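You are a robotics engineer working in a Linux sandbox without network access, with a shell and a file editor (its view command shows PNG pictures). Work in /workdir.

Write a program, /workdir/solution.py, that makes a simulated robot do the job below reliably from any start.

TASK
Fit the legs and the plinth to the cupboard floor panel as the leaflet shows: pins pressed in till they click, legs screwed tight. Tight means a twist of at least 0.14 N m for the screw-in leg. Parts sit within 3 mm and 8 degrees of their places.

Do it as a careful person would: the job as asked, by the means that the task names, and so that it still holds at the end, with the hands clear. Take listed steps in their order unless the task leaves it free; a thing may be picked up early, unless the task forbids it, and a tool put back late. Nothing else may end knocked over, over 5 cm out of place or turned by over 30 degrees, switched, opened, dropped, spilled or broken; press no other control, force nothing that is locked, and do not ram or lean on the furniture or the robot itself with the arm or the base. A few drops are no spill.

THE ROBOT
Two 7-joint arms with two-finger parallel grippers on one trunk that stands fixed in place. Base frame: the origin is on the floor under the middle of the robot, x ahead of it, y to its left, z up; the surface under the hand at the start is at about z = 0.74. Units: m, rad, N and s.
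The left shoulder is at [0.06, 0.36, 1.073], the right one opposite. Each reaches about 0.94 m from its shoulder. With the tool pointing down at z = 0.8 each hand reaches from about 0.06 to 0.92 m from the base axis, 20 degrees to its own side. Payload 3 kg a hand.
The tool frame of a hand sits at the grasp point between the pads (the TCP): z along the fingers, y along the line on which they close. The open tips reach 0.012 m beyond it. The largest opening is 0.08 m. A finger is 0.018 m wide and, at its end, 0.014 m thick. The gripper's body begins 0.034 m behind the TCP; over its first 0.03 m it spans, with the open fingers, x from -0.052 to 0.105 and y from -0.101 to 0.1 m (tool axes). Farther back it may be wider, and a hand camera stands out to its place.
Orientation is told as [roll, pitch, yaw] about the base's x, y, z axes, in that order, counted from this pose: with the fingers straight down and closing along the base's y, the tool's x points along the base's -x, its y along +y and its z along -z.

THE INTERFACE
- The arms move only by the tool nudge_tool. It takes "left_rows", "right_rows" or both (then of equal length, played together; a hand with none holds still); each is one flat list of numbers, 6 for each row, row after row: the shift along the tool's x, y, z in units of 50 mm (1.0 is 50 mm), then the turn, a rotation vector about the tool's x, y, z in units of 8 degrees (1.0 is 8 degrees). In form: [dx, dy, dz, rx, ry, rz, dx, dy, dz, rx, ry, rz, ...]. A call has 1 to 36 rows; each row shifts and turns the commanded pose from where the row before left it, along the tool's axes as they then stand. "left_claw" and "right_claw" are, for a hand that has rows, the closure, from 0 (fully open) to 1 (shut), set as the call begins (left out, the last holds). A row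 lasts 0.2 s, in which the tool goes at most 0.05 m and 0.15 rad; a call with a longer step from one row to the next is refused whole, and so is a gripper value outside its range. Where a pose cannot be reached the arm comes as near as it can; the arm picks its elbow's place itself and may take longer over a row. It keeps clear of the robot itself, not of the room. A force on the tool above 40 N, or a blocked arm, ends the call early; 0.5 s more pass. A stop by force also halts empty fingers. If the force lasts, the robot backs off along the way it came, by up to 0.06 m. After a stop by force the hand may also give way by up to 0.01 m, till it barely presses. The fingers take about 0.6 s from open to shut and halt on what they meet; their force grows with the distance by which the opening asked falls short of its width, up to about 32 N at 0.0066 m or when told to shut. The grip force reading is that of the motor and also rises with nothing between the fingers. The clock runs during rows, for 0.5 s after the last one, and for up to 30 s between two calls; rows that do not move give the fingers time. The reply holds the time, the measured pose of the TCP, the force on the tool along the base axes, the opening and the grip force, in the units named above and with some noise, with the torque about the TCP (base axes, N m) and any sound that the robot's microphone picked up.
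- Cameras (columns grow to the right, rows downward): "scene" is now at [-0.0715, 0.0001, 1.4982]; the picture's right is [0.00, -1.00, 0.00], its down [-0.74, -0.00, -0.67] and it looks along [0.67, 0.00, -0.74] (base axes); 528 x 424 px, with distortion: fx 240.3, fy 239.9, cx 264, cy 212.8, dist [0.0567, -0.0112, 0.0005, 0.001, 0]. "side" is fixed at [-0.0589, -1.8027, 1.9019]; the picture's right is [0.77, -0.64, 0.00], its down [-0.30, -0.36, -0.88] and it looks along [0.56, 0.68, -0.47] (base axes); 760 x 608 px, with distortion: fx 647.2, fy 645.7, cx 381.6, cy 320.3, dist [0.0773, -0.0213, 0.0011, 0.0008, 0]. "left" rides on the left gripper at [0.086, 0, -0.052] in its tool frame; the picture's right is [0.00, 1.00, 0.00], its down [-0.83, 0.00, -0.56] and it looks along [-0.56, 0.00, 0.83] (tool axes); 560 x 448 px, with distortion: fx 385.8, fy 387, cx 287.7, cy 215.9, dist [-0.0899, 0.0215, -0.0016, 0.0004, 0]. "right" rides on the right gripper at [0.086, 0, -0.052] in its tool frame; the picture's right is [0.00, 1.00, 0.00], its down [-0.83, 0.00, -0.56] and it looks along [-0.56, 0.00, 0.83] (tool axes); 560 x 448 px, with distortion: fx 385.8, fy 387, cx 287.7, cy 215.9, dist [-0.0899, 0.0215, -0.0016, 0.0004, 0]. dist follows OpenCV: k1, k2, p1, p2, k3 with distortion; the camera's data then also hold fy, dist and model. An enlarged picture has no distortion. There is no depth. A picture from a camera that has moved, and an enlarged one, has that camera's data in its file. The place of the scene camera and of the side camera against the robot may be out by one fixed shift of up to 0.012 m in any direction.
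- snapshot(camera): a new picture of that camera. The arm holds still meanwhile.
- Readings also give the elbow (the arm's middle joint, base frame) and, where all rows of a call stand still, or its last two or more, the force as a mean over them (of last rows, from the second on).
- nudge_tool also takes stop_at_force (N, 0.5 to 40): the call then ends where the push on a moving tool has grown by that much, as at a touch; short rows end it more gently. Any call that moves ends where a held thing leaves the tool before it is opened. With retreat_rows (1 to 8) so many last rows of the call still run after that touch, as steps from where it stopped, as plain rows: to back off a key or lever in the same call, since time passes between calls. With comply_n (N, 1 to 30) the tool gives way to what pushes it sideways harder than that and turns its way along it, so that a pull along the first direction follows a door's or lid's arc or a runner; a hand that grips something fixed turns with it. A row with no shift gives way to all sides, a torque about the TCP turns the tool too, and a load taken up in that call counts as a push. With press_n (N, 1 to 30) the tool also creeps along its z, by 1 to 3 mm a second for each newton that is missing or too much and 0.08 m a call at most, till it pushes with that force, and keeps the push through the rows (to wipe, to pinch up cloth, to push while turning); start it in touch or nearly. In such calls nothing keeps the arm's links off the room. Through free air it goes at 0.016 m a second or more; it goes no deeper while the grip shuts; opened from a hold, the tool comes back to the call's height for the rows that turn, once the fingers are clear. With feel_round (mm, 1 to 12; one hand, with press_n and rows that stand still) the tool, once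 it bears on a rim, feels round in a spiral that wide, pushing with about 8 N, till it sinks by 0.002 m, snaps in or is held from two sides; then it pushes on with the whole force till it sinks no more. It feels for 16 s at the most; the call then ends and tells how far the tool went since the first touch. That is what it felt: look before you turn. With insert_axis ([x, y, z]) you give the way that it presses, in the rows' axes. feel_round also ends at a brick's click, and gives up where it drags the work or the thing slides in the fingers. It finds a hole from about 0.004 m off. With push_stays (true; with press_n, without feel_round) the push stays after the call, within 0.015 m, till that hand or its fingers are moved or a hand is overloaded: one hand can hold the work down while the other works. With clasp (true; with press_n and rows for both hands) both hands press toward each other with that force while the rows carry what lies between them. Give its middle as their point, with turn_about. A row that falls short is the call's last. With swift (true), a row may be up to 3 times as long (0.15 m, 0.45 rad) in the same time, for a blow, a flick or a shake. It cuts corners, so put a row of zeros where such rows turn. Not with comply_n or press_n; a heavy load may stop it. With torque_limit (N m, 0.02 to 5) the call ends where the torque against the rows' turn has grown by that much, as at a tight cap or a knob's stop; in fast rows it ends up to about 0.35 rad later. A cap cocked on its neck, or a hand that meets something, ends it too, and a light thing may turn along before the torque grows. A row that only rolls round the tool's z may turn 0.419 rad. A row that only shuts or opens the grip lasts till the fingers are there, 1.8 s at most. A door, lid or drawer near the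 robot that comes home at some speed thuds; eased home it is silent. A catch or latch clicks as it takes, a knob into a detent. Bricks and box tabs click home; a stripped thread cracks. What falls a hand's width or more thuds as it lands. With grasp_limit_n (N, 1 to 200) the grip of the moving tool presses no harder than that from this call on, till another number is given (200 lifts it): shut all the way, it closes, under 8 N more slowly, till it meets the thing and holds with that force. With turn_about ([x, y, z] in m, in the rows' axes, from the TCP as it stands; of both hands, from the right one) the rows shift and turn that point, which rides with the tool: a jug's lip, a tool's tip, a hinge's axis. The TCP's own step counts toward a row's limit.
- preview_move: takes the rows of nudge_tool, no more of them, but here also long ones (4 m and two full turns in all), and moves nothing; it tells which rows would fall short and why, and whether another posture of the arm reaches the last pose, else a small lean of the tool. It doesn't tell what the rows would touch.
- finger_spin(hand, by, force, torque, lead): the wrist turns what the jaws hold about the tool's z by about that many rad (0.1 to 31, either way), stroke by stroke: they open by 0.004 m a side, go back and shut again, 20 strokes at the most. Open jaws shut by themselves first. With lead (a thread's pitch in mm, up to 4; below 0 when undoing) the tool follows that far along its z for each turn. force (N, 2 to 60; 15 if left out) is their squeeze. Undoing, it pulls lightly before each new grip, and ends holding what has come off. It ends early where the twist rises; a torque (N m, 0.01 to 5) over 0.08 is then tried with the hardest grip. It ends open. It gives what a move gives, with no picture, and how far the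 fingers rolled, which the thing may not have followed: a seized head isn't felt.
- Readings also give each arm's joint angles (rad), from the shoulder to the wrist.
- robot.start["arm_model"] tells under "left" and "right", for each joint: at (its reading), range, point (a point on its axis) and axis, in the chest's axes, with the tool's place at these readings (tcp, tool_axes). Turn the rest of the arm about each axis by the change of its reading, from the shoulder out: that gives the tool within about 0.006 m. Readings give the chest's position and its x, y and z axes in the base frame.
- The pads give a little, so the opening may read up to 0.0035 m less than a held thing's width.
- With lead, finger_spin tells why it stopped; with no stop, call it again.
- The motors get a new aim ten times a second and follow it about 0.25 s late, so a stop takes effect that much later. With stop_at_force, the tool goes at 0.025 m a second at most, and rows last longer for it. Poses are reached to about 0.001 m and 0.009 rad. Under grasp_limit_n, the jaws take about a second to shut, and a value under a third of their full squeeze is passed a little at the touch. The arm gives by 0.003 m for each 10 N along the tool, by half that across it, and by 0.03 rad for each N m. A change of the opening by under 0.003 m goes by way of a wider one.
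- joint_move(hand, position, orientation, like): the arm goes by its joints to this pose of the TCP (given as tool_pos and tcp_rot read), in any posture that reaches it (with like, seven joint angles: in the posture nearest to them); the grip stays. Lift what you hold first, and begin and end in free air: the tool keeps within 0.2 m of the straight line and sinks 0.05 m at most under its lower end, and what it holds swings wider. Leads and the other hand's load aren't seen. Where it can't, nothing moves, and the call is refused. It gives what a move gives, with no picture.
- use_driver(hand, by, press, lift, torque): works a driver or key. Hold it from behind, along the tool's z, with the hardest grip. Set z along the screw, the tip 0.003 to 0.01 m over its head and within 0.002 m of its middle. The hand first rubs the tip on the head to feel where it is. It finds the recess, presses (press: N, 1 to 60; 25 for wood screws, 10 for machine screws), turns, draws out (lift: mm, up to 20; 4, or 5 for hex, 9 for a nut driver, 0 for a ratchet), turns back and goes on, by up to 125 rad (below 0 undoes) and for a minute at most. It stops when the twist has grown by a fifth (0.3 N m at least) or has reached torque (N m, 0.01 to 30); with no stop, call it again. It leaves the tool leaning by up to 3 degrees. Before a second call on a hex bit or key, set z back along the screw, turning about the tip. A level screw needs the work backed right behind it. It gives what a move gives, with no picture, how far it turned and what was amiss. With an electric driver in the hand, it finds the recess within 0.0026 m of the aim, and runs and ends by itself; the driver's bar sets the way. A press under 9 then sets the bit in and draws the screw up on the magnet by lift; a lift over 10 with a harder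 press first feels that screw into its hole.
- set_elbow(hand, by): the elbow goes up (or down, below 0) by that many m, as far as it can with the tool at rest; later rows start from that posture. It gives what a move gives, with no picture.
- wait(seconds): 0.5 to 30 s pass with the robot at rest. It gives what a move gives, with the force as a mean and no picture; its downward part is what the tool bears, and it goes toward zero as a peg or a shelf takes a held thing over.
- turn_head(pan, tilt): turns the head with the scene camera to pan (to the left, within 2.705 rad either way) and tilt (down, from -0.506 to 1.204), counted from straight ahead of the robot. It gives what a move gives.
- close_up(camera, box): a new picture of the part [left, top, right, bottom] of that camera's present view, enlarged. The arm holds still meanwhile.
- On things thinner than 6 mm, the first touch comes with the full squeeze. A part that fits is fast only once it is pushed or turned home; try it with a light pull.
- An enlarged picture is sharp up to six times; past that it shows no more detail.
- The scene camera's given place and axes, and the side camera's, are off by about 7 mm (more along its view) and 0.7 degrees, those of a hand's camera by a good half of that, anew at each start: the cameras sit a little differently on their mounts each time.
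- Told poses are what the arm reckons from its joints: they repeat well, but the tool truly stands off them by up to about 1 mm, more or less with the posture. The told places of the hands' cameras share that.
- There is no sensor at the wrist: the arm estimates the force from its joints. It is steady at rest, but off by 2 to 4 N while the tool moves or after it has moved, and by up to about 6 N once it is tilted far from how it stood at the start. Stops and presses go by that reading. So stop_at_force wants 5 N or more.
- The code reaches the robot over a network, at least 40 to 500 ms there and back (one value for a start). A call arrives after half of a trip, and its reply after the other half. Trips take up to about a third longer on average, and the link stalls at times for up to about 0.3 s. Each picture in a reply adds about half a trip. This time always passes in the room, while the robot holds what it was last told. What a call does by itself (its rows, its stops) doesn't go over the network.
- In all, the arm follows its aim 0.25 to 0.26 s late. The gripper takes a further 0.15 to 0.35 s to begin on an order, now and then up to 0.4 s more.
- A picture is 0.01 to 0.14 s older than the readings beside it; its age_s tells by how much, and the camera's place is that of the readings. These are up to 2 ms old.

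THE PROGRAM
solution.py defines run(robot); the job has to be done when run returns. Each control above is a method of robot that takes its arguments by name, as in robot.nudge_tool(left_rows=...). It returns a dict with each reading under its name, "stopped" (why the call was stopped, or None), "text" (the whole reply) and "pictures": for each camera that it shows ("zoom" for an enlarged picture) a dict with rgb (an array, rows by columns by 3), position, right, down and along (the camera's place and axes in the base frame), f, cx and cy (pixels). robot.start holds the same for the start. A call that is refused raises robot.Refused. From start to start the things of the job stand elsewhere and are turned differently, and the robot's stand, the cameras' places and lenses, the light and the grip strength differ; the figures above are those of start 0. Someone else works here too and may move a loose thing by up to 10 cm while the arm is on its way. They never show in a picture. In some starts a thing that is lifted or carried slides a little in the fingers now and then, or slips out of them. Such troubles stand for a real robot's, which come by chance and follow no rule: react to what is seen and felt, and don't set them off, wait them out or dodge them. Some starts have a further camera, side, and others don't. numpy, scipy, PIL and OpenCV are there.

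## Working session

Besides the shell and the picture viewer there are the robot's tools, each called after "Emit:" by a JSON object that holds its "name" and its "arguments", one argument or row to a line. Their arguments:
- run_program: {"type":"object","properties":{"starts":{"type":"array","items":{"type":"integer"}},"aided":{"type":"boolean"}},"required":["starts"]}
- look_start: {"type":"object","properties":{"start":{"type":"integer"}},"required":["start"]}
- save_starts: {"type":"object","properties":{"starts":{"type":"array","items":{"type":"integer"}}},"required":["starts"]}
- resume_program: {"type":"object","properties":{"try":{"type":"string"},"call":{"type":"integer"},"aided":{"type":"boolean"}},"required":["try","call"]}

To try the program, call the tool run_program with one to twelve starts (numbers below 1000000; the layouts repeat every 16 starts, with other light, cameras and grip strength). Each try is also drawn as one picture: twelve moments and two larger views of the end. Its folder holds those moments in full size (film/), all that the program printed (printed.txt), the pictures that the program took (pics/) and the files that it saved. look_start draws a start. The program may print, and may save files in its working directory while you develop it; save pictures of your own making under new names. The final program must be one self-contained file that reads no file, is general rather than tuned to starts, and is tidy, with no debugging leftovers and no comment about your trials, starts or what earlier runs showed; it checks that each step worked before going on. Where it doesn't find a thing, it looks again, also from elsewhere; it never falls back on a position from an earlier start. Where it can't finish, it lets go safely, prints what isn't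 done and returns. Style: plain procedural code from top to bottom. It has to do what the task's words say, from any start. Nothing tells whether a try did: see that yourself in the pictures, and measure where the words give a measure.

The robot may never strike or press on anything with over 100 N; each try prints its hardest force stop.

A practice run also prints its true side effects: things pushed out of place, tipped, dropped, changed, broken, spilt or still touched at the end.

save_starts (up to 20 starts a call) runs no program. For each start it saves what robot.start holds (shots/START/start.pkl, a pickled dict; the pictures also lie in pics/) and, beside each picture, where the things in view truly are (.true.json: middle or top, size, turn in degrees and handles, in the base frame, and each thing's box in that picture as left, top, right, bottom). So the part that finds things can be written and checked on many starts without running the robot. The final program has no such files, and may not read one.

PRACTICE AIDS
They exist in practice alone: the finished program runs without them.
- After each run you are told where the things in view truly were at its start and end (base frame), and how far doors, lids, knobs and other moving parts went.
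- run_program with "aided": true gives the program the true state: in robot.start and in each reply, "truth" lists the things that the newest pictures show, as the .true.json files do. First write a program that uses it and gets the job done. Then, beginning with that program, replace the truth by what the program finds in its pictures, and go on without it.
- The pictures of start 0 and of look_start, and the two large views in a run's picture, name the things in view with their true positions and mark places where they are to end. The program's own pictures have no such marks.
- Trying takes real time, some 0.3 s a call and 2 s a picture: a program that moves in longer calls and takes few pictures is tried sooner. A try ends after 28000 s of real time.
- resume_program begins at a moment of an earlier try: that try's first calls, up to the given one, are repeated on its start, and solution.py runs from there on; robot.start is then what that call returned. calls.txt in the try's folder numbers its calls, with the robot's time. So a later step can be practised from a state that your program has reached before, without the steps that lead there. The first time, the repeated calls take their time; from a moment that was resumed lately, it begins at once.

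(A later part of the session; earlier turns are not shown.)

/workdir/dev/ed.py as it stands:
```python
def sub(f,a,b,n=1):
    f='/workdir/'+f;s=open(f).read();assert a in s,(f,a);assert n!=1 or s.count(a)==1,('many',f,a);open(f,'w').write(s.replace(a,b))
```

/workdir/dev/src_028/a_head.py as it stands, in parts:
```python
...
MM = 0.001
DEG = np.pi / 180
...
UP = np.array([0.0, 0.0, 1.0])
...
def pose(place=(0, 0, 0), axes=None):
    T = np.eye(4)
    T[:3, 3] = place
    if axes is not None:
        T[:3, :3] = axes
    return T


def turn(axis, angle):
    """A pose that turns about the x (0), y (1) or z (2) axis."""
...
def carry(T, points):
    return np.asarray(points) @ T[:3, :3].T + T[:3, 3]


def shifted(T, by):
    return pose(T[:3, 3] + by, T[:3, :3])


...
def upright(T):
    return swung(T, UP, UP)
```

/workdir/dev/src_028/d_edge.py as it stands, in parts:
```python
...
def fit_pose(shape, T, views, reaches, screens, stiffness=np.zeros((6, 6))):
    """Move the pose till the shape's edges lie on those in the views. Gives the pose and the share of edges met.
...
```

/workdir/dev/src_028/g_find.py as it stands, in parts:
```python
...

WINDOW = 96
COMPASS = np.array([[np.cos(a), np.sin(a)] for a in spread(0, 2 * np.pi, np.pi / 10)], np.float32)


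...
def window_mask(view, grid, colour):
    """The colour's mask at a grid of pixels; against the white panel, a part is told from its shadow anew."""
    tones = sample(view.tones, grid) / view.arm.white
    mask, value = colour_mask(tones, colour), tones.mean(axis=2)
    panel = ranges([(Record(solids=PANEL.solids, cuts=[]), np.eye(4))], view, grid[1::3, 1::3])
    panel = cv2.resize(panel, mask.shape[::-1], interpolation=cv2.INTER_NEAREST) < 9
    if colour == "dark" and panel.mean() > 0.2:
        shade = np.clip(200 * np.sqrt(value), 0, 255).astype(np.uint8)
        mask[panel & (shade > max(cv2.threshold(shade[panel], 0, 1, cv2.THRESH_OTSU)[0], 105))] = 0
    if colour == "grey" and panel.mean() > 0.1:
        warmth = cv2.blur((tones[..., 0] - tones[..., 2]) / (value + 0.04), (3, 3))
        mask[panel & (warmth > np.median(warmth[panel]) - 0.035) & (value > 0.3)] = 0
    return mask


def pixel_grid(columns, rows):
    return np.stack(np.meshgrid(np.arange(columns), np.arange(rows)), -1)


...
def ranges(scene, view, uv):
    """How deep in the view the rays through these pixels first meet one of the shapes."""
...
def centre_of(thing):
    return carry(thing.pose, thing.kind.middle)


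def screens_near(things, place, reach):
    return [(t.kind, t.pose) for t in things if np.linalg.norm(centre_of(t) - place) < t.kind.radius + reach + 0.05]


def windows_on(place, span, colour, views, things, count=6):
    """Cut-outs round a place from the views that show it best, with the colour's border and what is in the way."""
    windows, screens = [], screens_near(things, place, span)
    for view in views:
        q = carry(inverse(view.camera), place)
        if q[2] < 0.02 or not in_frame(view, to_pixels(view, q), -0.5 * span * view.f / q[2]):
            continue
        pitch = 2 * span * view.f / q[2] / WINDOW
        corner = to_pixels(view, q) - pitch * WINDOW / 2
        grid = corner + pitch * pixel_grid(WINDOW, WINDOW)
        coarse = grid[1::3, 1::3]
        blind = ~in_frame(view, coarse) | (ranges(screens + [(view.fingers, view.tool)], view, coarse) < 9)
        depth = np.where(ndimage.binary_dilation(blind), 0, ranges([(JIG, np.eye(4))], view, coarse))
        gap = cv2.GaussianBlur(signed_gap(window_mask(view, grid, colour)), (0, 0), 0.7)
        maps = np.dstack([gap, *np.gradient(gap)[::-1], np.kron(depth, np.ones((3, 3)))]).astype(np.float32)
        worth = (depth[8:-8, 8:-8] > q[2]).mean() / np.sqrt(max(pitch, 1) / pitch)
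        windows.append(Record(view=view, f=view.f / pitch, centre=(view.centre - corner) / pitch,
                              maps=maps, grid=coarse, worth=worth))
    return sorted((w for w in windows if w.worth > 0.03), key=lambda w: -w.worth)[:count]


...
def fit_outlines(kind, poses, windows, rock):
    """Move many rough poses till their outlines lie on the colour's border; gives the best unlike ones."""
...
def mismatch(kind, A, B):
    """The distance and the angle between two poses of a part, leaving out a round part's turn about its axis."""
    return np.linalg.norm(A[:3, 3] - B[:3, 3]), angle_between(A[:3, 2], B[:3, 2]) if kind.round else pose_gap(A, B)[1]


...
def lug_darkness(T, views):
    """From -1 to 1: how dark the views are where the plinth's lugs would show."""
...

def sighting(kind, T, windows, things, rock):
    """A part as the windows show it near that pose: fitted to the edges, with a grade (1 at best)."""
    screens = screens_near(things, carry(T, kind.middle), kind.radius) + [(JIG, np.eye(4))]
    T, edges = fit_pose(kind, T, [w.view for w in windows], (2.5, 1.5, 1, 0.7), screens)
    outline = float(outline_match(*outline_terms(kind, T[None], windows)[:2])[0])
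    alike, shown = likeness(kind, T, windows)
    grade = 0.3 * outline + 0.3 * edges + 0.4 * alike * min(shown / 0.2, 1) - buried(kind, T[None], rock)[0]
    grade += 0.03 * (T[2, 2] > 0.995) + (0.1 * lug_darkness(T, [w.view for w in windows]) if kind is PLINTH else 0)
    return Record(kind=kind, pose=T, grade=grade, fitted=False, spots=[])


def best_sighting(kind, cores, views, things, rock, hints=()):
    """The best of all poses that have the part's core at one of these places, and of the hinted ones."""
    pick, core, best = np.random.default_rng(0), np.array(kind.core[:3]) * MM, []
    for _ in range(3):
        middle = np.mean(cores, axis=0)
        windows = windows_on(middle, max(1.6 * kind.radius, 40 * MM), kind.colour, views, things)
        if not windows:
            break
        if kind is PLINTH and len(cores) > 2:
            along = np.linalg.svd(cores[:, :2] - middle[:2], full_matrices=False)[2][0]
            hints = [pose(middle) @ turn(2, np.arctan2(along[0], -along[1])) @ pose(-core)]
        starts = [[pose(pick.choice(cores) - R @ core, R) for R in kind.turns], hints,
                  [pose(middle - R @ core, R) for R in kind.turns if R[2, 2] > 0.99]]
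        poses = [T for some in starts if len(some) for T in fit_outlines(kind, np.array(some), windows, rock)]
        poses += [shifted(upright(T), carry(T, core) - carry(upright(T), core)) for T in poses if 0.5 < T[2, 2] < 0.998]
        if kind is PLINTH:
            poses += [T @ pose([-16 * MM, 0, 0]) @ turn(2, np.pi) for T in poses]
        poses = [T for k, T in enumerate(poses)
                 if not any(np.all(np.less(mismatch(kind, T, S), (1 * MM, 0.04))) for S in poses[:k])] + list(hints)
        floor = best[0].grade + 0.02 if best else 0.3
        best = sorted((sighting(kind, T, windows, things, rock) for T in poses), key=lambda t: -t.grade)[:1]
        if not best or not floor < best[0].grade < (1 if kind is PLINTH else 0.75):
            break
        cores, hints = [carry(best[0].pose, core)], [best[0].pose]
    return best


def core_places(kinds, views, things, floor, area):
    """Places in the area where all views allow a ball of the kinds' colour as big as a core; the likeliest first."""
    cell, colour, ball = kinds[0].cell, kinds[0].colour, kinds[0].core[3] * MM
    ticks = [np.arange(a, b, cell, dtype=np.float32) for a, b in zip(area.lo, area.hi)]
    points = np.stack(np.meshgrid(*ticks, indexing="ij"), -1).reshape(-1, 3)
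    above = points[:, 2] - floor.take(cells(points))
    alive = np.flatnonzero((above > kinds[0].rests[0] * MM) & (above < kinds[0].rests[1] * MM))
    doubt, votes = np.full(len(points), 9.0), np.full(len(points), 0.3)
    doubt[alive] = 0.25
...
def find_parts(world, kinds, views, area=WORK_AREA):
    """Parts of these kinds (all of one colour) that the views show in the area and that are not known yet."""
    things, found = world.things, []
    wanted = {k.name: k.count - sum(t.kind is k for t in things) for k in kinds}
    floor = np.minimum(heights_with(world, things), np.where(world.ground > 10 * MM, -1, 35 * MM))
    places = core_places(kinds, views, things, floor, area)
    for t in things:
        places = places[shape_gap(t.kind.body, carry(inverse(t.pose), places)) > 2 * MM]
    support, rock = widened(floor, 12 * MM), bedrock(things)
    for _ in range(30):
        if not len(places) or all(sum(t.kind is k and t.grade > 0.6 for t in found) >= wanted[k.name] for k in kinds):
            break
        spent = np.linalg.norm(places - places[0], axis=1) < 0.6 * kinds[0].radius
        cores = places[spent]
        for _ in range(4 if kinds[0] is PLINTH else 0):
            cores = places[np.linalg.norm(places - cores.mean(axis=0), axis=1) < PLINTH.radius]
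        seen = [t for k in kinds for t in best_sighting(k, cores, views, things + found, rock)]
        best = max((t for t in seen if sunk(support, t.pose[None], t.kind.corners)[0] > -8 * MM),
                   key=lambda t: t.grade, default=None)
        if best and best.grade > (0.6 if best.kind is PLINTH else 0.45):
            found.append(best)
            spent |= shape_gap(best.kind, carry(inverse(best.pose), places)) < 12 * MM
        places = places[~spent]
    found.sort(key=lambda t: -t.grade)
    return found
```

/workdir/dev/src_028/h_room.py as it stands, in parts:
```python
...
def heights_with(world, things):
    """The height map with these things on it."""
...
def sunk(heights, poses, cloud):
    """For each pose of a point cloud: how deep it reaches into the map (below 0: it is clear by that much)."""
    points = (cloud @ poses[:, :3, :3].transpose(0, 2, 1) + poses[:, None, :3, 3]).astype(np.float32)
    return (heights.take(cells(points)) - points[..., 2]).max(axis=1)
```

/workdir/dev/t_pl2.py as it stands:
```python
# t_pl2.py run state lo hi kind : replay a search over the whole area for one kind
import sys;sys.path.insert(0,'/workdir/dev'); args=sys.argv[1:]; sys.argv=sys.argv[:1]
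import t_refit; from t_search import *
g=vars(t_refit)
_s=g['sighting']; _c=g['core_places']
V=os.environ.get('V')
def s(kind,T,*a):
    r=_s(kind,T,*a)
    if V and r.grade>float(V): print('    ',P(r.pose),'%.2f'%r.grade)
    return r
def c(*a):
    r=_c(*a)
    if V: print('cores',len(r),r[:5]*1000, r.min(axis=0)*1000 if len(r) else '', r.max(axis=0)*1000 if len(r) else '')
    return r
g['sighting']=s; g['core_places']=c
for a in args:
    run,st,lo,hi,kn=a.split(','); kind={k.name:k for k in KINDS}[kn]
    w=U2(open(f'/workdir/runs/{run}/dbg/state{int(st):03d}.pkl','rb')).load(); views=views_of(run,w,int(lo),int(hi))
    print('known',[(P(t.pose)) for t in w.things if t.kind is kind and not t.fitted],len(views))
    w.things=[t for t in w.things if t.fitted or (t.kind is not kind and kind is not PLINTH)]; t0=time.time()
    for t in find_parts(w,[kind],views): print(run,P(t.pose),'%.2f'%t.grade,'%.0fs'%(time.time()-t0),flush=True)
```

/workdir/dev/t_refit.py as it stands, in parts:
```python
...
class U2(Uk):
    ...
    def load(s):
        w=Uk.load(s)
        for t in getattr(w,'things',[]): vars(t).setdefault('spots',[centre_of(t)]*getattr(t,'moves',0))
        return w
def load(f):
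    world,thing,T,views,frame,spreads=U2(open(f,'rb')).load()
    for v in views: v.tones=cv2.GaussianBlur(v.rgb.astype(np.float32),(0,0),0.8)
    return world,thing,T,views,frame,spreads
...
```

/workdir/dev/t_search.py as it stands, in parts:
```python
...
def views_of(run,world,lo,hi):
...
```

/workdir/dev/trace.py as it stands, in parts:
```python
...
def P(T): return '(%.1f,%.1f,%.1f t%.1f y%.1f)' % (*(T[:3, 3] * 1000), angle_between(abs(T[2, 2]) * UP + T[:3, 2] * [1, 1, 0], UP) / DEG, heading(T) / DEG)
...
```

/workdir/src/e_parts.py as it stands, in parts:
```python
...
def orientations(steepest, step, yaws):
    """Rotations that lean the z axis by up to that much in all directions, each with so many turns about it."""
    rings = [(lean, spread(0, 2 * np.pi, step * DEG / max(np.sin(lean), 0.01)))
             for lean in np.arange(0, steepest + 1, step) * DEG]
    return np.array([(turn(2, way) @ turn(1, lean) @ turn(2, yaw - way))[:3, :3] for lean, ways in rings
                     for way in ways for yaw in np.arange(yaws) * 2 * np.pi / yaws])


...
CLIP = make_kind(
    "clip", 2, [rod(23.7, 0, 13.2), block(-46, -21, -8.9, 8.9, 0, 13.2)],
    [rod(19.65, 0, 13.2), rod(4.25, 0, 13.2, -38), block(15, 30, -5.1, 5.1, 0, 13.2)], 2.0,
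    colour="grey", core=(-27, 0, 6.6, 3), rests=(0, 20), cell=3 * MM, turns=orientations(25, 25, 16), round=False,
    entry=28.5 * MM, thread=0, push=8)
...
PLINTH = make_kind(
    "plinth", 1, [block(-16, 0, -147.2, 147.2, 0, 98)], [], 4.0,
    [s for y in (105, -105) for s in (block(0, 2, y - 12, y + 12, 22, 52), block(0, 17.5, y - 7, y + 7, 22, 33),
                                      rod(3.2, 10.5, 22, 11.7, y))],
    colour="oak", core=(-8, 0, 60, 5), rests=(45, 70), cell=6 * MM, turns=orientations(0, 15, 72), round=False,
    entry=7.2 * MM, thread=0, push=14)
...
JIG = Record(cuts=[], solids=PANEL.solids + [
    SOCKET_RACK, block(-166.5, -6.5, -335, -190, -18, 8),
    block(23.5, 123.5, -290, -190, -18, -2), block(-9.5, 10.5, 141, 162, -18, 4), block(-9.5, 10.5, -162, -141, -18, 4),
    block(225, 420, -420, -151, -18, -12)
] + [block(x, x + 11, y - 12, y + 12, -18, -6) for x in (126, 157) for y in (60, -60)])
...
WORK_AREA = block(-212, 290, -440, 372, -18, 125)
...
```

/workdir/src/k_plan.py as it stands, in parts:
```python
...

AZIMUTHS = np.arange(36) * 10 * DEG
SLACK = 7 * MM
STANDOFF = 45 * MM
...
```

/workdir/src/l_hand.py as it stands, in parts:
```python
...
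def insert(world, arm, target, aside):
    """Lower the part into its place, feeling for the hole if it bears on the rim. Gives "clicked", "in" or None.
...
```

View /workdir/v/a.png

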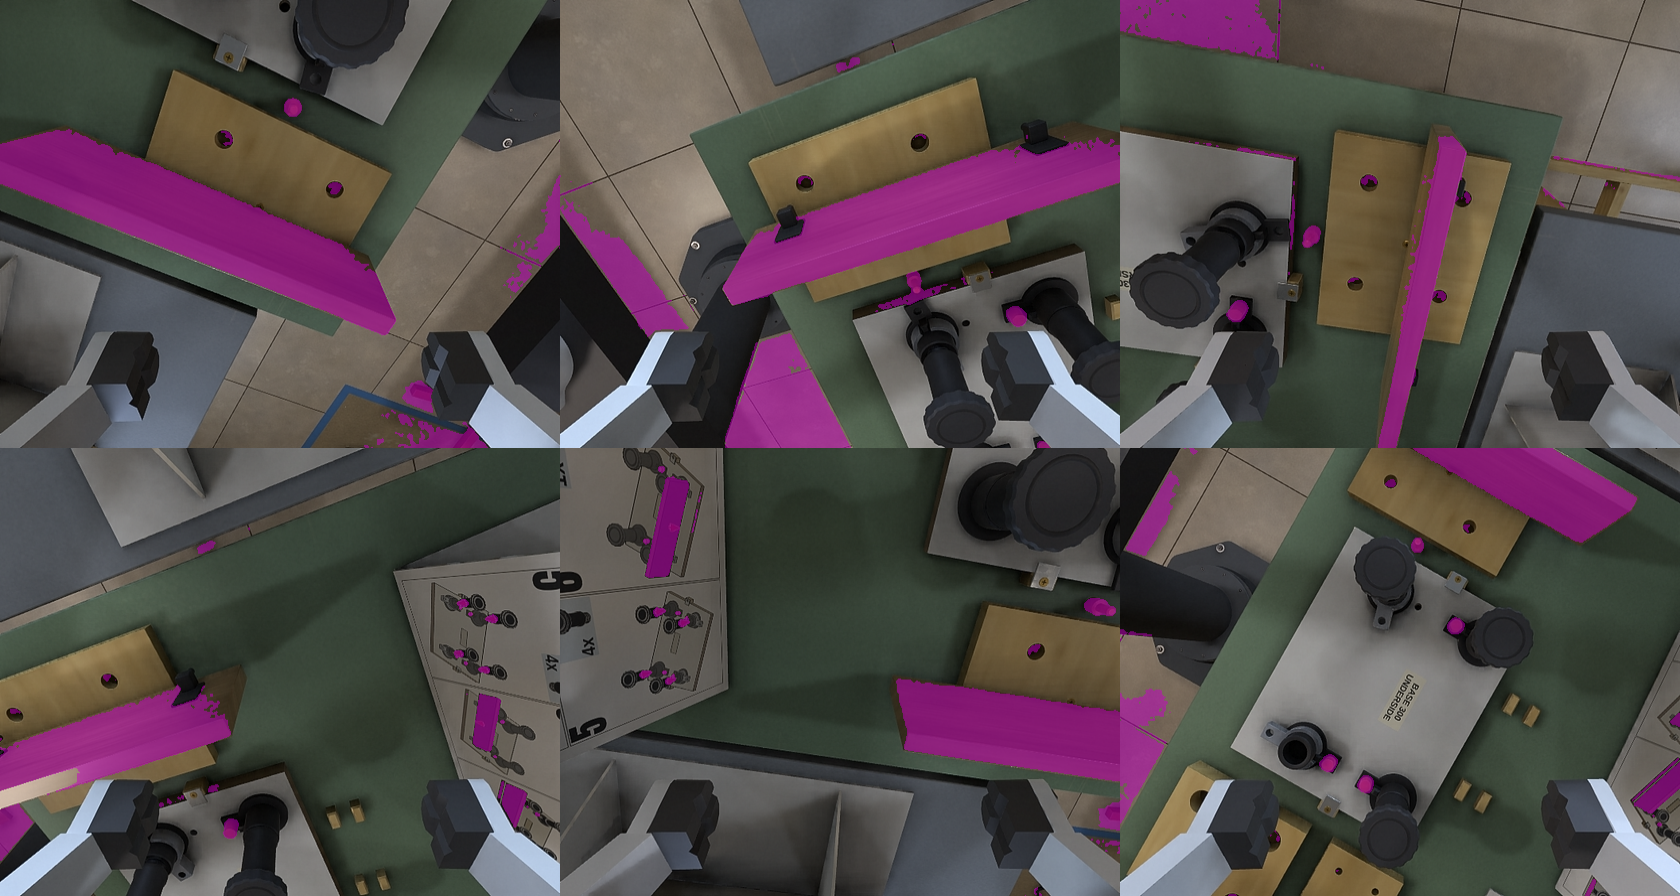

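```bash
cd /workdir; cat > dev/t_y.py <<'P'
import sys;sys.path.insert(0,'/workdir/dev'); args=sys.argv[1:]; sys.argv=sys.argv[:1]
import t_refit; from t_search import *
g=vars(t_refit)
import matplotlib; matplotlib.use('Agg'); import matplotlib.pyplot as plt
P
cat > dev/t_y.py <<'P'
import sys;sys.path.insert(0,'/workdir/dev'); args=sys.argv[1:]; sys.argv=sys.argv[:1]
import t_refit; from t_search import *
g=vars(t_refit)
ims=[]
for a in args:
    run,st,lo,hi=a.split(',')
    w=U2(open(f'/workdir/runs/{run}/dbg/state{int(st):03d}.pkl','rb')).load(); views=views_of(run,w,int(lo),int(hi))
    pl=[t for t in w.things if t.kind is PLINTH][0]; things=[t for t in w.things if t.fitted]
    floor = np.minimum(heights_with(w, things), np.where(w.ground > 10 * MM, -1, 35 * MM))
    pl_=core_places([PLINTH],views,things,floor,WORK_AREA)
    im=np.full((520,840,3),255,np.uint8)
    uv=lambda p:(int(380-p[1]*1000),int(300-p[0]*1000))
    for k,p in enumerate(pl_): cv2.circle(im,uv(p),2,(0,0,255) if k<10 else (0,0,0),-1)
    cv2.line(im,uv(carry(pl.pose,[-0.008,0.147,0])),uv(carry(pl.pose,[-0.008,-0.147,0])),(0,200,0),1); ims.append(im)
    print(a,len(pl_),P(pl.pose))
cv2.imwrite('/workdir/v/a.png',np.hstack(ims))
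P
export OMP_NUM_THREADS=1 OPENBLAS_NUM_THREADS=1; python dev/t_y.py 032_start6,930,931,985 032_start5,054,4,54 || ls runs/032_start5/dbg/state0*
```

```text
032_start6,930,931,985 1185 (-40.6,279.0,-1.5 t0.1 y90.0)
032_start5,054,4,54 1586 (235.8,23.8,-17.4 t0.4 y9.5)
```

View /workdir/v/a.png

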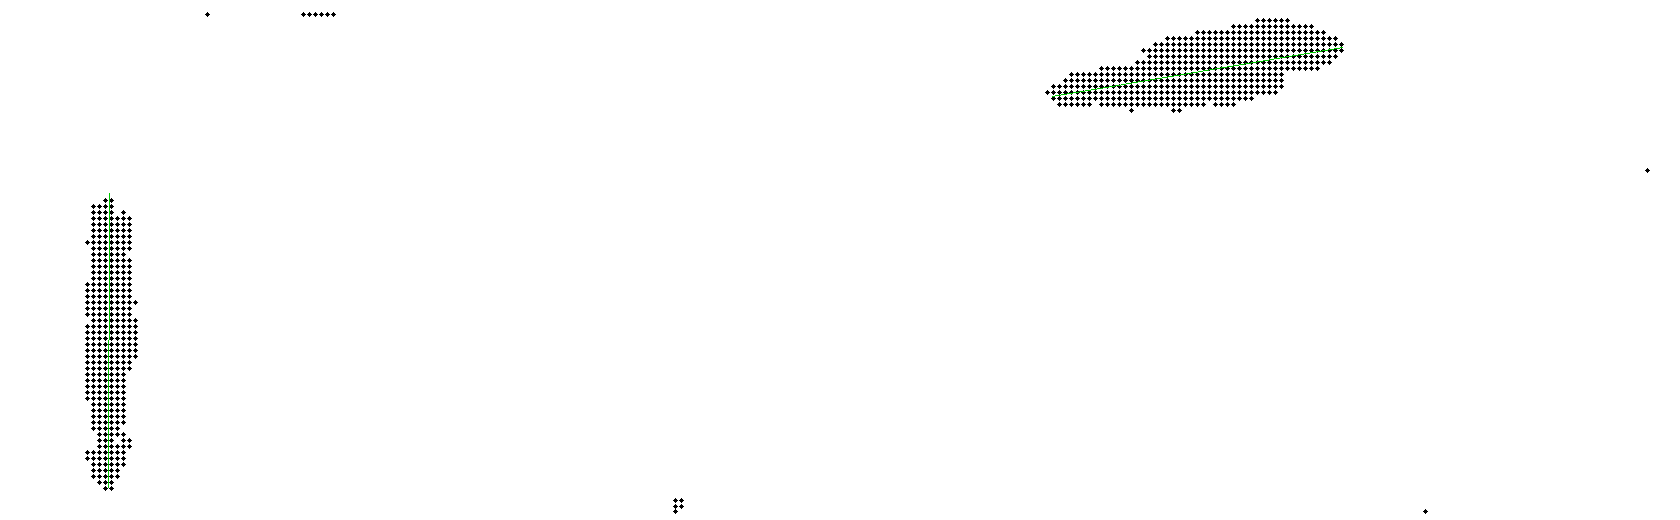

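```bash
cd /workdir; cat src/h_room.py; cat dev/ed.py; cat src/c_arm.py | sed -n 60,146p
```

```text
# ---------------------------------------------------------------- height maps of the bench

CELL = 1.5 * MM
MAP_CORNER = np.array([-330, -570]) * MM
MAP_POINTS = MAP_CORNER + CELL * np.stack(np.meshgrid(np.arange(580), np.arange(760), indexing="ij"), -1)


def cells(points):
    i = np.clip((points[..., :2] - MAP_CORNER) / CELL + 0.5, 0, np.array(MAP_POINTS.shape[:2]) - 1).astype(np.int32)
    return i[..., 0] * MAP_POINTS.shape[1] + i[..., 1]


def widened(heights, by):
    side = 2 * int(round(by / CELL)) + 1
    brush = cv2.getStructuringElement(cv2.MORPH_ELLIPSE if side > 3 else cv2.MORPH_RECT, (side, side))
    return cv2.dilate(heights, brush)


def footprint(s):
    return solid_gap(s, np.dstack([MAP_POINTS, np.full(MAP_POINTS.shape[:2], (s.lo[2] + s.hi[2]) / 2)])) < 0


JIG_HEIGHTS = np.max([np.where(footprint(s), s.hi[2], TABLE) for s in JIG.solids], axis=0).astype(np.float32)
HOLLOW = np.any([footprint(s) for s in PANEL.cuts + RACK_HOLES], axis=0)


def fixed_heights(far_edge):
    """The table, the jig, the clutter and the leaflets' stands: one leans away from the parts, two toward them."""
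    x, y = MAP_POINTS[..., 0], MAP_POINTS[..., 1]
    beyond = np.max([x - far_edge, -0.5 - y, np.minimum(y - 0.41, x - 0.04), np.minimum(x - 0.235, -0.15 - y)], axis=0)
    slopes = TABLE + np.clip(beyond / np.tan(25 * DEG), 0, 0.29)
    blocks = [np.where(footprint(s), s.hi[2], TABLE) for s in OVERHANGS + [CLUTTER]]
    return np.max([JIG_HEIGHTS, slopes] + blocks, axis=0).astype(np.float32)


def bedrock(things):
    """The heights under which no part can lie: the jig with its holes, and the plinth."""
    solid = Record(ground=np.where(HOLLOW, np.float32(TABLE), JIG_HEIGHTS))
    return -widened(-heights_with(solid, [t for t in things if t.kind is PLINTH]), 3 * CELL)


def table_edge(views):
    """For each column of the map, where the bare table ends at the foot of the leaflet."""
    plane = np.dstack([MAP_POINTS, np.full(MAP_POINTS.shape[:2], TABLE)])
    green = sum(in_frame(v, uv) * sample(colour_mask(v.tones / v.arm.white, "green"), uv)
                for v, uv in ((v, project(v, plane)) for v in views))
    bare = ndimage.binary_opening(green > 0, iterations=3)
    return np.maximum(ndimage.median_filter((bare * MAP_POINTS[..., 0]).max(axis=0), 61), 0.255)


def heights_with(world, things):
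    """The height map with these things on it."""
    heights = world.ground.copy()
    for t in things:
        points = carry(t.pose, t.kind.skin)
        np.maximum.at(heights.reshape(-1), cells(points), points[:, 2])
    return -widened(-widened(heights, 2 * CELL), 2 * CELL)


def sunk(heights, poses, cloud):
    """For each pose of a point cloud: how deep it reaches into the map (below 0: it is clear by that much)."""
    points = (cloud @ poses[:, :3, :3].transpose(0, 2, 1) + poses[:, None, :3, 3]).astype(np.float32)
    return (heights.take(cells(points)) - points[..., 2]).max(axis=1)


def sub(f,a,b,n=1):
    f='/workdir/'+f;s=open(f).read();assert a in s,(f,a);assert n!=1 or s.count(a)==1,('many',f,a);open(f,'w').write(s.replace(a,b))
    """Joint angles (elbow up, wrist not flipped) for many tool poses, and how easy each is: below 0 it is too hard."""
    low, high = arm.limits.T
    swing = bearing(arm, tools) - bearing(arm, arm.tool_at)
    roll = lean_and_yaw(tools)[1] - lean_and_yaw(arm.tool_at)[1] - swing
    joints = np.tile(arm.at, (len(tools), 1))
    joints[:, 0] += np.sign(arm.axes[0, 2]) * swing
    middle = (low[6] + high[6]) / 2
    joints[:, 6] = middle + wrapped(joints[:, 6] + np.sign(arm.axes[6, 2]) * roll - middle)
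    give = np.array([1, 1, 0.25, 1, 1, 1, 1])
    for _ in range(22):
        now, places, axes = forward(arm, joints)
        error = np.c_[tools[:, :3, 3] - now[:, :3, 3],
                      0.3 * Rotation.from_matrix(tools[:, :3, :3] @ now[:, :3, :3].transpose(0, 2, 1)).as_rotvec()]
        J = np.concatenate([np.cross(axes, now[:, None, :3, 3] - places), 0.3 * axes], axis=2) * give[:, None]
        change = give * (J @ np.linalg.solve(J.transpose(0, 2, 1) @ J + 2e-4 * np.eye(6), error[..., None]))[..., 0]
        joints = joints + change / np.maximum(abs(change).max(axis=1, keepdims=True) / 0.4, 1)
        joints[:, 3] = np.clip(joints[:, 3], 0.55, high[3] + 0.2)
    ease = np.minimum(joints - low, high - joints).min(axis=1) - 0.12
    ease = np.min([ease, joints[:, 3] - 0.72, joints[:, 5]], axis=0)
    return joints, np.where(np.linalg.norm(error, axis=1) < 1 * MM, ease, -1.0)


def reach_path(arm, stops, step=0.045):
    """Tool poses from the present aim through the stops, resting at each and rolling as the wrist's range allows."""
    tools = np.array([arm.aim] + list(stops))
    leans, yaws = lean_and_yaw(tools)
    rolls = np.r_[arm.joints[6], solve_joints(arm, tools[1:])[0][:, 6]] * np.sign(arm.axes[6, 2])
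    path = []
    for i in range(len(stops)):
        yaw = wrapped(yaws[i + 1] - yaws[i])
        if abs(yaw) > 0.5:
            expected = rolls[i + 1] - rolls[i] + bearing(arm, tools[i + 1]) - bearing(arm, tools[i])
            yaw = expected + wrapped(yaw - expected)
        shift, lean = tools[i + 1, :3, 3] - tools[i, :3, 3], leans[i + 1] - leans[i]
        count = int(max(np.linalg.norm(shift) / step, (abs(yaw) + np.linalg.norm(lean)) / 0.14)) + 1
        for s in np.arange(1, count + 1) / count:
            path.append(step_pose(np.r_[tools[i, :3, 3] + s * shift, leans[i] + s * lean])
                        @ turn(2, yaws[i] + s * yaw) @ DOWNWARD)
        if i + 1 < len(stops) and count > 1:
            path.append(path[-1])
    return path


def as_rows(start, path):
    steps = [pose_step(inverse(a) @ b) for a, b in zip([start] + path, path)]
    return [float(x) for d in steps for x in np.r_[d[:3] / 0.05, d[3:] / (8 * DEG)]]


def note_tool(arm, tool):
    arm.tool = tool
    if arm.held:
        arm.held.pose = inverse(arm.bench) @ tool @ arm.grip


def take_readings(arm, reply):
    note_tool(arm, told_tool(reply, arm.hand))
    arm.joints, arm.force = np.array(reply[arm.hand + "_joint angles"]), np.array(reply[arm.hand + "_wrist_force"])
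    arm.opening = reply[arm.hand + "_opening"]
    return reply


def pose_gap(a, b):
    """The distance and the angle between two poses."""
    d = pose_step(inverse(a) @ b)
    return np.linalg.norm(d[:3]), np.linalg.norm(d[3:])


def follow(arm, path, claw=None, **options):
    """Send the tool along a path (told base frame) and keep track of the pose that the robot is left aiming at."""
    if claw is not None:
        options[arm.hand + "_claw"] = float(np.clip(claw, 0, 1))
    for k in range(0, len(path), 36):
        part = path[k:k + 36]
        reply = take_readings(arm, arm.robot.nudge_tool(**{arm.hand + "_rows": as_rows(arm.aim, part)}, **options))
        if "now the measured one" in reply["text"] or "out of reach" in reply["text"]:
            arm.aim = arm.tool
        elif reply["stopped"]:
            way = unit(part[-1][:3, 3] - arm.aim[:3, 3])
            nearest = min([arm.aim] + part, key=lambda T: pose_gap(T, arm.tool)[0])
            arm.aim = shifted(nearest, way * (way @ (arm.tool[:3, 3] - nearest[:3, 3])))
        else:
            arm.aim = part[-1]
            continue
        break
    return reply
```

```bash
cd /workdir; cp -r src dev/src_032; python - <<'P'
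import glob,re,numpy as np
rows=[]
for f in sorted(glob.glob('/workdir/runs/0[23][0-9]*/log.txt')):
    kind=None;prev=None;call=0
    for l in open(f):
        m=re.match(r'    #(\d+)',l)
        if m: call=m.group(1)
        if l.startswith('ROUTE'): kind=l.split()[1]; prev=None; hand='HAND' in l
        if l.startswith('  grip'):
            v=np.array([float(x) for x in re.findall(r'-?\d+\.?\d*',l)])
            if prev is not None and not hand:
                d=v[:3]-prev[:3]; a=np.degrees(np.linalg.norm(v[3:]-prev[3:])/100)
                if np.linalg.norm(d)>2.5 or a>6: rows.append((kind,f.split('/')[-2],call,d.round(1),round(a,1)))
            prev=v
for r in sorted(rows,key=lambda r:r[0]): print(*r)
P
```

```text
clip 026_start37 420 [-2.   0.   0.2] 7.6
clip 032_start7 724 [ 1.8  0.3 -1.9] 9.1
clip 032_start7 732 [ 1.6 -0.3 -1.4] 8.7
clip 032_start7 742 [22.1 -4.3 -9.9] 13.2
leg 021_start25 171 [-3.2  2.2 -7.3] 8.5
leg 023_start26 492 [-0.3 -0.1  6.5] 0.1
leg 026_start34 422 [0.2 0.1 3.3] 0.2
leg 029_start68 195 [0.  0.  7.7] 0.5
leg 029_start71 397 [ 1.  -0.3  3.5] 1.1
leg 032_start6 891 [2.  0.1 4.9] 1.4
pin 021_start29 208 [ 2.4 -0.3 -1.9] 5.6
pin 021_start30 248 [ 2.6  0.2 -0.8] 4.9
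pin 023_start30 319 [1.1 0.1 0.6] 21.5
pin 028_start60 166 [-1.4 -0.2 -2.4] 1.9
pin 028_start60 198 [-0.7 -0.1 -4.6] 2.1
pin 028_start60 230 [ 0.4 -0.1 -4.4] 2.3
pin 029_start68 266 [-3.4 -1.   1.7] 6.3
plinth 020_start22 487 [ 3.  -0.1 -0.1] 1.7
plinth 024_start16 581 [2.7 0.2 0.7] 0.9
plinth 024_start19 487 [ 2.3 -0.1  1.2] 0.7
plinth 024_start20 518 [2.4 0.3 0.8] 0.7
plinth 024_start30 501 [3.9 0.6 1. ] 0.3
plinth 025_start24 503 [2.5 0.5 0.7] 0.3
plinth 025_start25 526 [2.4 1.3 0.2] 1.0
plinth 026_start34 519 [2.5 0.8 0.6] 1.4
plinth 027_start47 586 [ 3.4 -0.7 -0.1] 1.2
plinth 028_start51 627 [2.7 0.1 0. ] 0.4
plinth 028_start54 549 [-2.5  0.2  0.2] 1.7
plinth 028_start60 596 [-7.4 -0.1 -0.5] 3.9
plinth 032_start3 722 [2.3 1.2 0.3] 1.6
plinth 032_start9 420 [-14.1   0.   -1.3] 9.1
socket 020_start18 69 [-0.9  0.   4.1] 2.1
socket 021_start17 121 [1.3 0.1 5.6] 1.2
socket 024_start17 98 [-2.5  0.3 -0.5] 3.9
socket 025_start17 95 [-3.9  0.4 -1.1] 9.4
socket 029_start64 66 [-2.7  0.2  9.1] 6.3
```

```bash
cd /workdir; cat > /tmp/e1.py <<'P'
import sys; sys.path.insert(0,'/workdir/dev')
from ed import sub
# detection
sub('src/k_plan.py','AZIMUTHS = np.arange(36) * 10 * DEG\n','')
sub('src/g_find.py','WINDOW = 96\n','WINDOW = 96\nAZIMUTHS = np.arange(36) * 10 * DEG\n')
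sub('src/g_find.py','''def sighting(kind, T, windows, things, rock):
    """A part as the windows show it near that pose: fitted to the edges, with a grade (1 at best)."""
    screens = screens_near(things, carry(T, kind.middle), kind.radius) + [(JIG, np.eye(4))]
    T, edges = fit_pose(kind, T, [w.view for w in windows], (2.5, 1.5, 1, 0.7), screens)
''','''def turned_right(kind, T, views, things):
    """Of the poses in which the part's body fills the same room, the one in which its tab or its lugs show best."""
    if kind is PLINTH:
        return max(T, T @ pose([-16 * MM, 0, 0]) @ turn(2, np.pi), key=lambda S: lug_darkness(S, views))
    screens = screens_near(things, carry(T, kind.middle), kind.radius)
    return max((fit_pose(kind, T @ turn(2, yaw), views, (3, 1), screens) for yaw in AZIMUTHS), key=lambda f: f[1])[0]


def sighting(kind, T, windows, things, rock):
    """A part as the windows show it near that pose: fitted to the edges, with a grade (1 at best)."""
    screens = screens_near(things, carry(T, kind.middle), kind.radius)
    reaches = (10, 7, 4) * (kind is PLINTH) + (2.5, 1.5, 1, 0.7)
    T, edges = fit_pose(kind, T, [w.view for w in windows], reaches, screens)
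    if kind is CLIP and T[2, 2] < 0:
        T = T @ pose(CLIP.hi * UP) @ turn(0, np.pi)
''')
sub('src/g_find.py','''def screens_near(things, place, reach):
    return [(t.kind, t.pose) for t in things if np.linalg.norm(centre_of(t) - place) < t.kind.radius + reach + 0.05]
''','''def screens_near(things, place, reach):
    """The shapes that may hide what is at a place: the things near it, and last the jig."""
    near = [t for t in things if np.linalg.norm(centre_of(t) - place) < t.kind.radius + reach + 0.05]
    return [(t.kind, t.pose) for t in near] + [(JIG, np.eye(4))]
''')
sub('src/g_find.py','windows, screens = [], screens_near(things, place, span)\n','windows = []\n    *screens, jig = screens_near(things, place, span)\n')
sub('src/g_find.py','ranges([(JIG, np.eye(4))], view, coarse))\n        gap = cv2.Gauss','ranges([jig], view, coarse))\n        gap = cv2.Gauss')
sub('src/j_survey.py','kind.radius) + [(JIG, np.eye(4))]','kind.radius)')
s=open('/workdir/src/g_find.py').read()
a=s.index('def best_sighting'); b=s.index('def core_places')
s=s[:a]+'''def along_cores(cores, rock):
    """The pose in which the plinth stands along a streak of cores."""
    middle = cores.mean(axis=0)
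    along = np.r_[np.linalg.svd(cores[:, :2] - middle[:2], full_matrices=False)[2][0], 0]
    middle += along * np.percentile((cores - middle) @ along, [0.5, 99.5]).mean()
    T = pose(middle) @ turn(2, np.arctan2(along[0], -along[1])) @ pose(-np.array(PLINTH.core[:3]) * MM)
    return shifted(T, sunk(rock, T[None], PLINTH.skin)[0] * UP)


def best_sighting(kind, cores, views, things, rock):
    """The best of all poses that have the part's core at one of these places; a list of one, or of none."""
    pick, core, best = np.random.default_rng(0), np.array(kind.core[:3]) * MM, []
    hints = [along_cores(cores, rock)] if kind is PLINTH and len(cores) > 2 else []
    for _ in range(3):
        middle = np.mean(cores, axis=0)
        windows = windows_on(middle, max(1.6 * kind.radius, 40 * MM), kind.colour, views, things)
        if not windows:
            return best
        starts = [[pose(pick.choice(cores) - R @ core, R) for R in kind.turns], hints,
                  [pose(middle - R @ core, R) for R in kind.turns if R[2, 2] > 0.99]]
        poses = [T for some in starts if len(some) for T in fit_outlines(kind, np.array(some), windows, rock)]
        poses += [shifted(upright(T), carry(T, core) - carry(upright(T), core)) for T in poses if 0.5 < T[2, 2] < 0.998]
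        poses = [T for k, T in enumerate(poses)
                 if not any(np.all(np.less(mismatch(kind, T, S), (1 * MM, 0.04))) for S in poses[:k])] + hints
        floor = best[0].grade + 0.02 if best else 0.3
        best = sorted((sighting(kind, T, windows, things, rock) for T in poses), key=lambda t: -t.grade)[:1]
        if not best or not floor < best[0].grade < (1 if kind is PLINTH else 0.75):
            break
        cores, hints = [carry(best[0].pose, core)], [best[0].pose]
    if best and best[0].grade > 0.45 and not kind.round:
        T = turned_right(kind, best[0].pose, views if kind is PLINTH else [w.view for w in windows], things)
        best.append(sighting(kind, T, windows, things, rock))
    return sorted(best, key=lambda t: -t.grade)[:1]


'''+s[b:]
open('/workdir/src/g_find.py','w').write(s)
sub('src/e_parts.py','rests=(0, 20), cell=3 * MM, turns=orientations(25, 25, 16)','rests=(0, 24), cell=3 * MM, turns=orientations(90, 30, 14)')
P
python /tmp/e1.py; ./build.sh; export OMP_NUM_THREADS=1 OPENBLAS_NUM_THREADS=1; (python dev/t_pl2.py 032_start6,930,931,985,plinth 032_start5,054,4,54,plinth 2>&1 | tail -40) & (grep -n "^STATE" runs/032_start7/log.txt | tail -3; python dev/t_pl2.py 032_start8,392,383,392,clip 032_start8,404,395,404,clip 032_start8,417,407,417,clip); wait
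```

```text
2291 solution.py
821:STATE 648
850:STATE 672
887:STATE 700
known ['(-61.2,-103.0,12.0 t24.1 y-66.0)'] 3
032_start8 (-69.6,-107.0,18.3 t80.5 y-62.1) 0.53 20s
known ['(-40.6,279.0,-1.5 t0.1 y90.0)'] 24
known ['(235.8,23.8,-17.4 t0.4 y9.5)'] 24
032_start5 (219.9,21.3,-17.5 t0.4 y-170.4) 0.92 6s
known ['(-61.1,-96.8,0.1 t2.1 y-59.5)'] 3
known ['(-59.6,-99.2,3.9 t8.2 y-57.4)'] 3
032_start8 (-51.9,-393.9,4.9 t46.3 y-93.0) 0.59 22s
032_start8 (-59.6,-99.1,3.9 t8.2 y-57.3) 0.49 22s
```

```bash
cd /workdir; export OMP_NUM_THREADS=1 OPENBLAS_NUM_THREADS=1; V=0.45 python dev/t_pl2.py 032_start6,930,931,985,plinth 2>&1 | head -20; cat > dev/t_x.py <<'P'
import sys;sys.path.insert(0,'/workdir/dev'); args=sys.argv[1:]; sys.argv=sys.argv[:1]
import t_refit; from t_search import *
run,st,lo,hi,col=args
w=U2(open(f'/workdir/runs/{run}/dbg/state{int(st):03d}.pkl','rb')).load(); views=views_of(run,w,int(lo),int(hi))
ims=[];ms=[]
for v in views[:3]:
    m=window_mask(v,pixel_grid(*v.rgb.shape[1::-1]),col); im=v.rgb[...,::-1].copy(); ims.append(cv2.resize(im,(560,448))); im[m>0]=im[m>0]//2+np.array([100,0,100],np.uint8); ms.append(cv2.resize(im,(560,448)))
cv2.imwrite('/workdir/v/a.png',np.vstack([np.hstack(ims),np.hstack(ms)]))
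P
python dev/t_x.py 032_start8 392 383 392 grey
```

```text
known ['(-40.6,279.0,-1.5 t0.1 y90.0)'] 24
cores 1185 [[-14. 274.  54.]
 [ -8. 274.  54.]
 [ -2. 274.  60.]
 [ -8. 274.  60.]
 [-14. 274.  60.]] [-212. -302.   30.] [286. 292.  72.]
     (-37.1,260.0,4.8 t4.1 y-92.3) 0.53
     (-40.3,263.1,-2.1 t0.1 y-90.0) 0.64
     (-40.3,263.1,-2.1 t0.1 y-90.0) 0.64
     (-36.8,271.9,13.5 t7.6 y85.6) 0.51
     (-37.5,273.9,9.1 t5.2 y86.9) 0.56
     (-41.4,258.0,9.5 t3.3 y-91.8) 0.48
     (-40.3,263.1,-2.1 t0.1 y-90.0) 0.64
     (-40.2,279.1,-2.2 t0.1 y90.0) 0.84
     (-80.2,279.1,-2.0 t0.0 y90.0) 0.67
     (-79.7,263.2,-2.1 t0.1 y-90.1) 0.59
     (-79.8,279.1,-2.2 t0.1 y90.0) 0.54
     (-79.1,279.1,-2.2 t0.1 y90.0) 0.54
```

View /workdir/v/a.png

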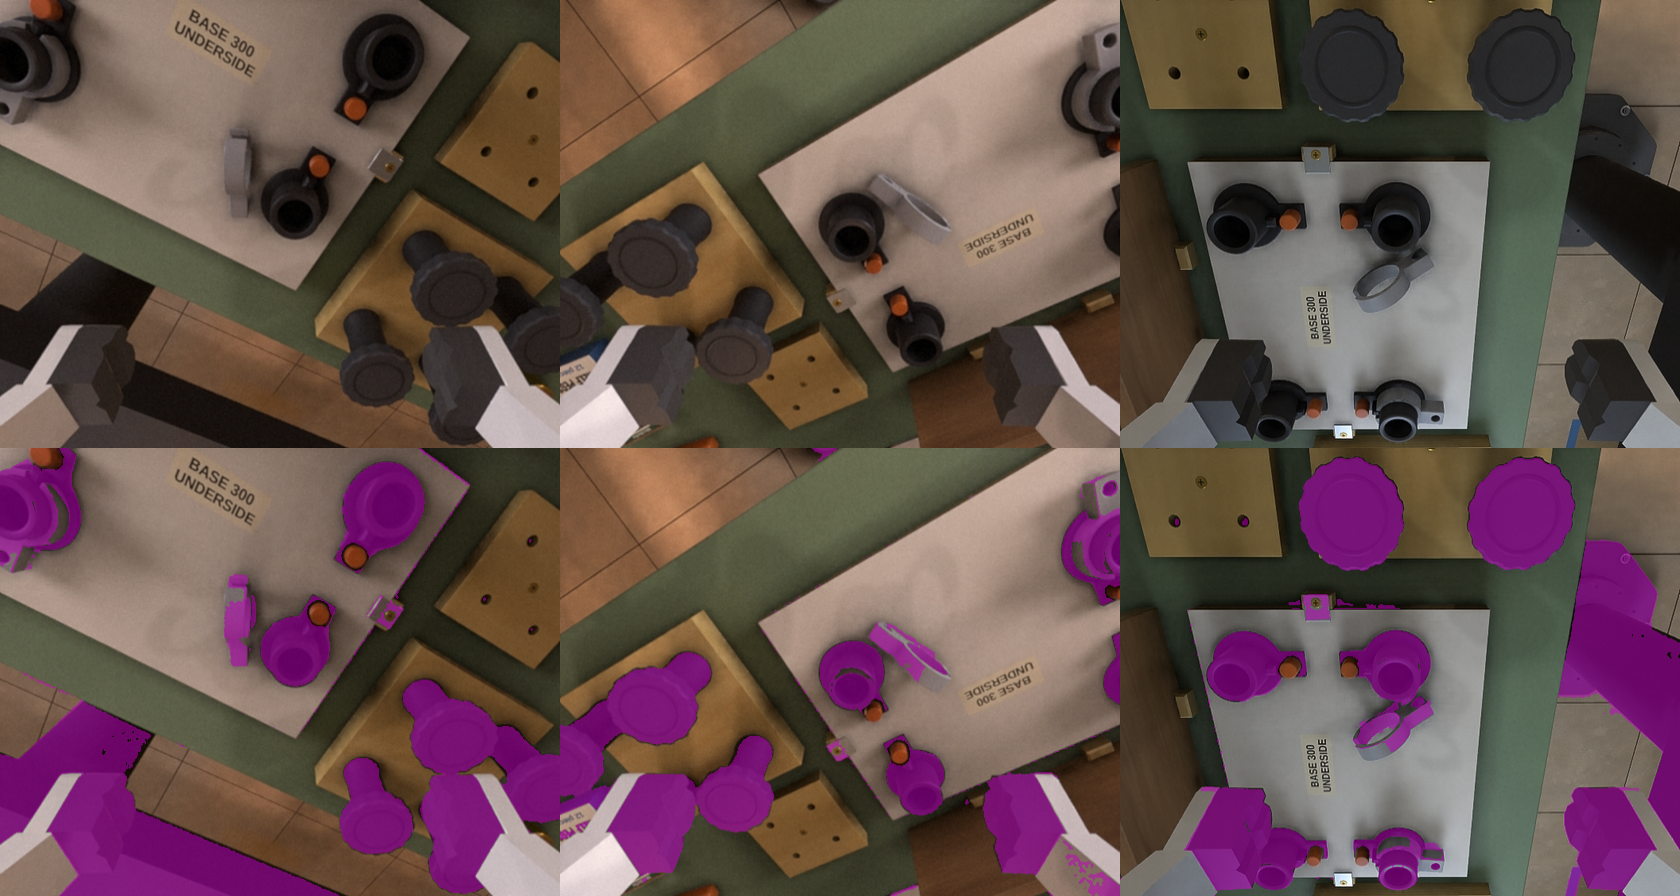

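```bash
cd /workdir; cat > /tmp/e2.py <<'P'
import sys; sys.path.insert(0,'/workdir/dev')
from ed import sub
sub('src/g_find.py','sunk(support, t.pose[None], t.kind.corners)','sunk(support, t.pose[None], t.kind.skin)')
sub('src/g_find.py','''        mask[panel & (warmth > np.median(warmth[panel]) - 0.035) & (value > 0.3)] = 0
''','''        cool = np.median(warmth[panel]) - warmth > 0.035 + 0.01 * (mask == 0)
        mask[panel & (value > 0.3)] = cool[panel & (value > 0.3)]
''')
P
python /tmp/e2.py; export OMP_NUM_THREADS=1 OPENBLAS_NUM_THREADS=1; python dev/t_x.py 032_start8 392 383 392 grey;  python dev/t_pl2.py 032_start6,930,931,985,plinth & python dev/t_pl2.py 032_start8,392,383,392,clip 032_start8,404,395,404,clip 032_start8,417,407,417,clip; wait
```

```text
known ['(-61.2,-103.0,12.0 t24.1 y-66.0)'] 3
032_start8 (-51.8,-45.0,23.4 t89.6 y26.0) 0.77 4s
known ['(-61.1,-96.8,0.1 t2.1 y-59.5)'] 3
032_start8 (-51.7,-44.7,23.1 t89.9 y25.8) 0.81 6s
known ['(-40.6,279.0,-1.5 t0.1 y90.0)'] 24
032_start6 (-40.2,279.1,-2.2 t0.1 y90.0) 0.84 14s
known ['(-59.6,-99.2,3.9 t8.2 y-57.4)'] 3
032_start8 (-46.1,-56.7,23.8 t89.3 y25.8) 0.83 5s
```

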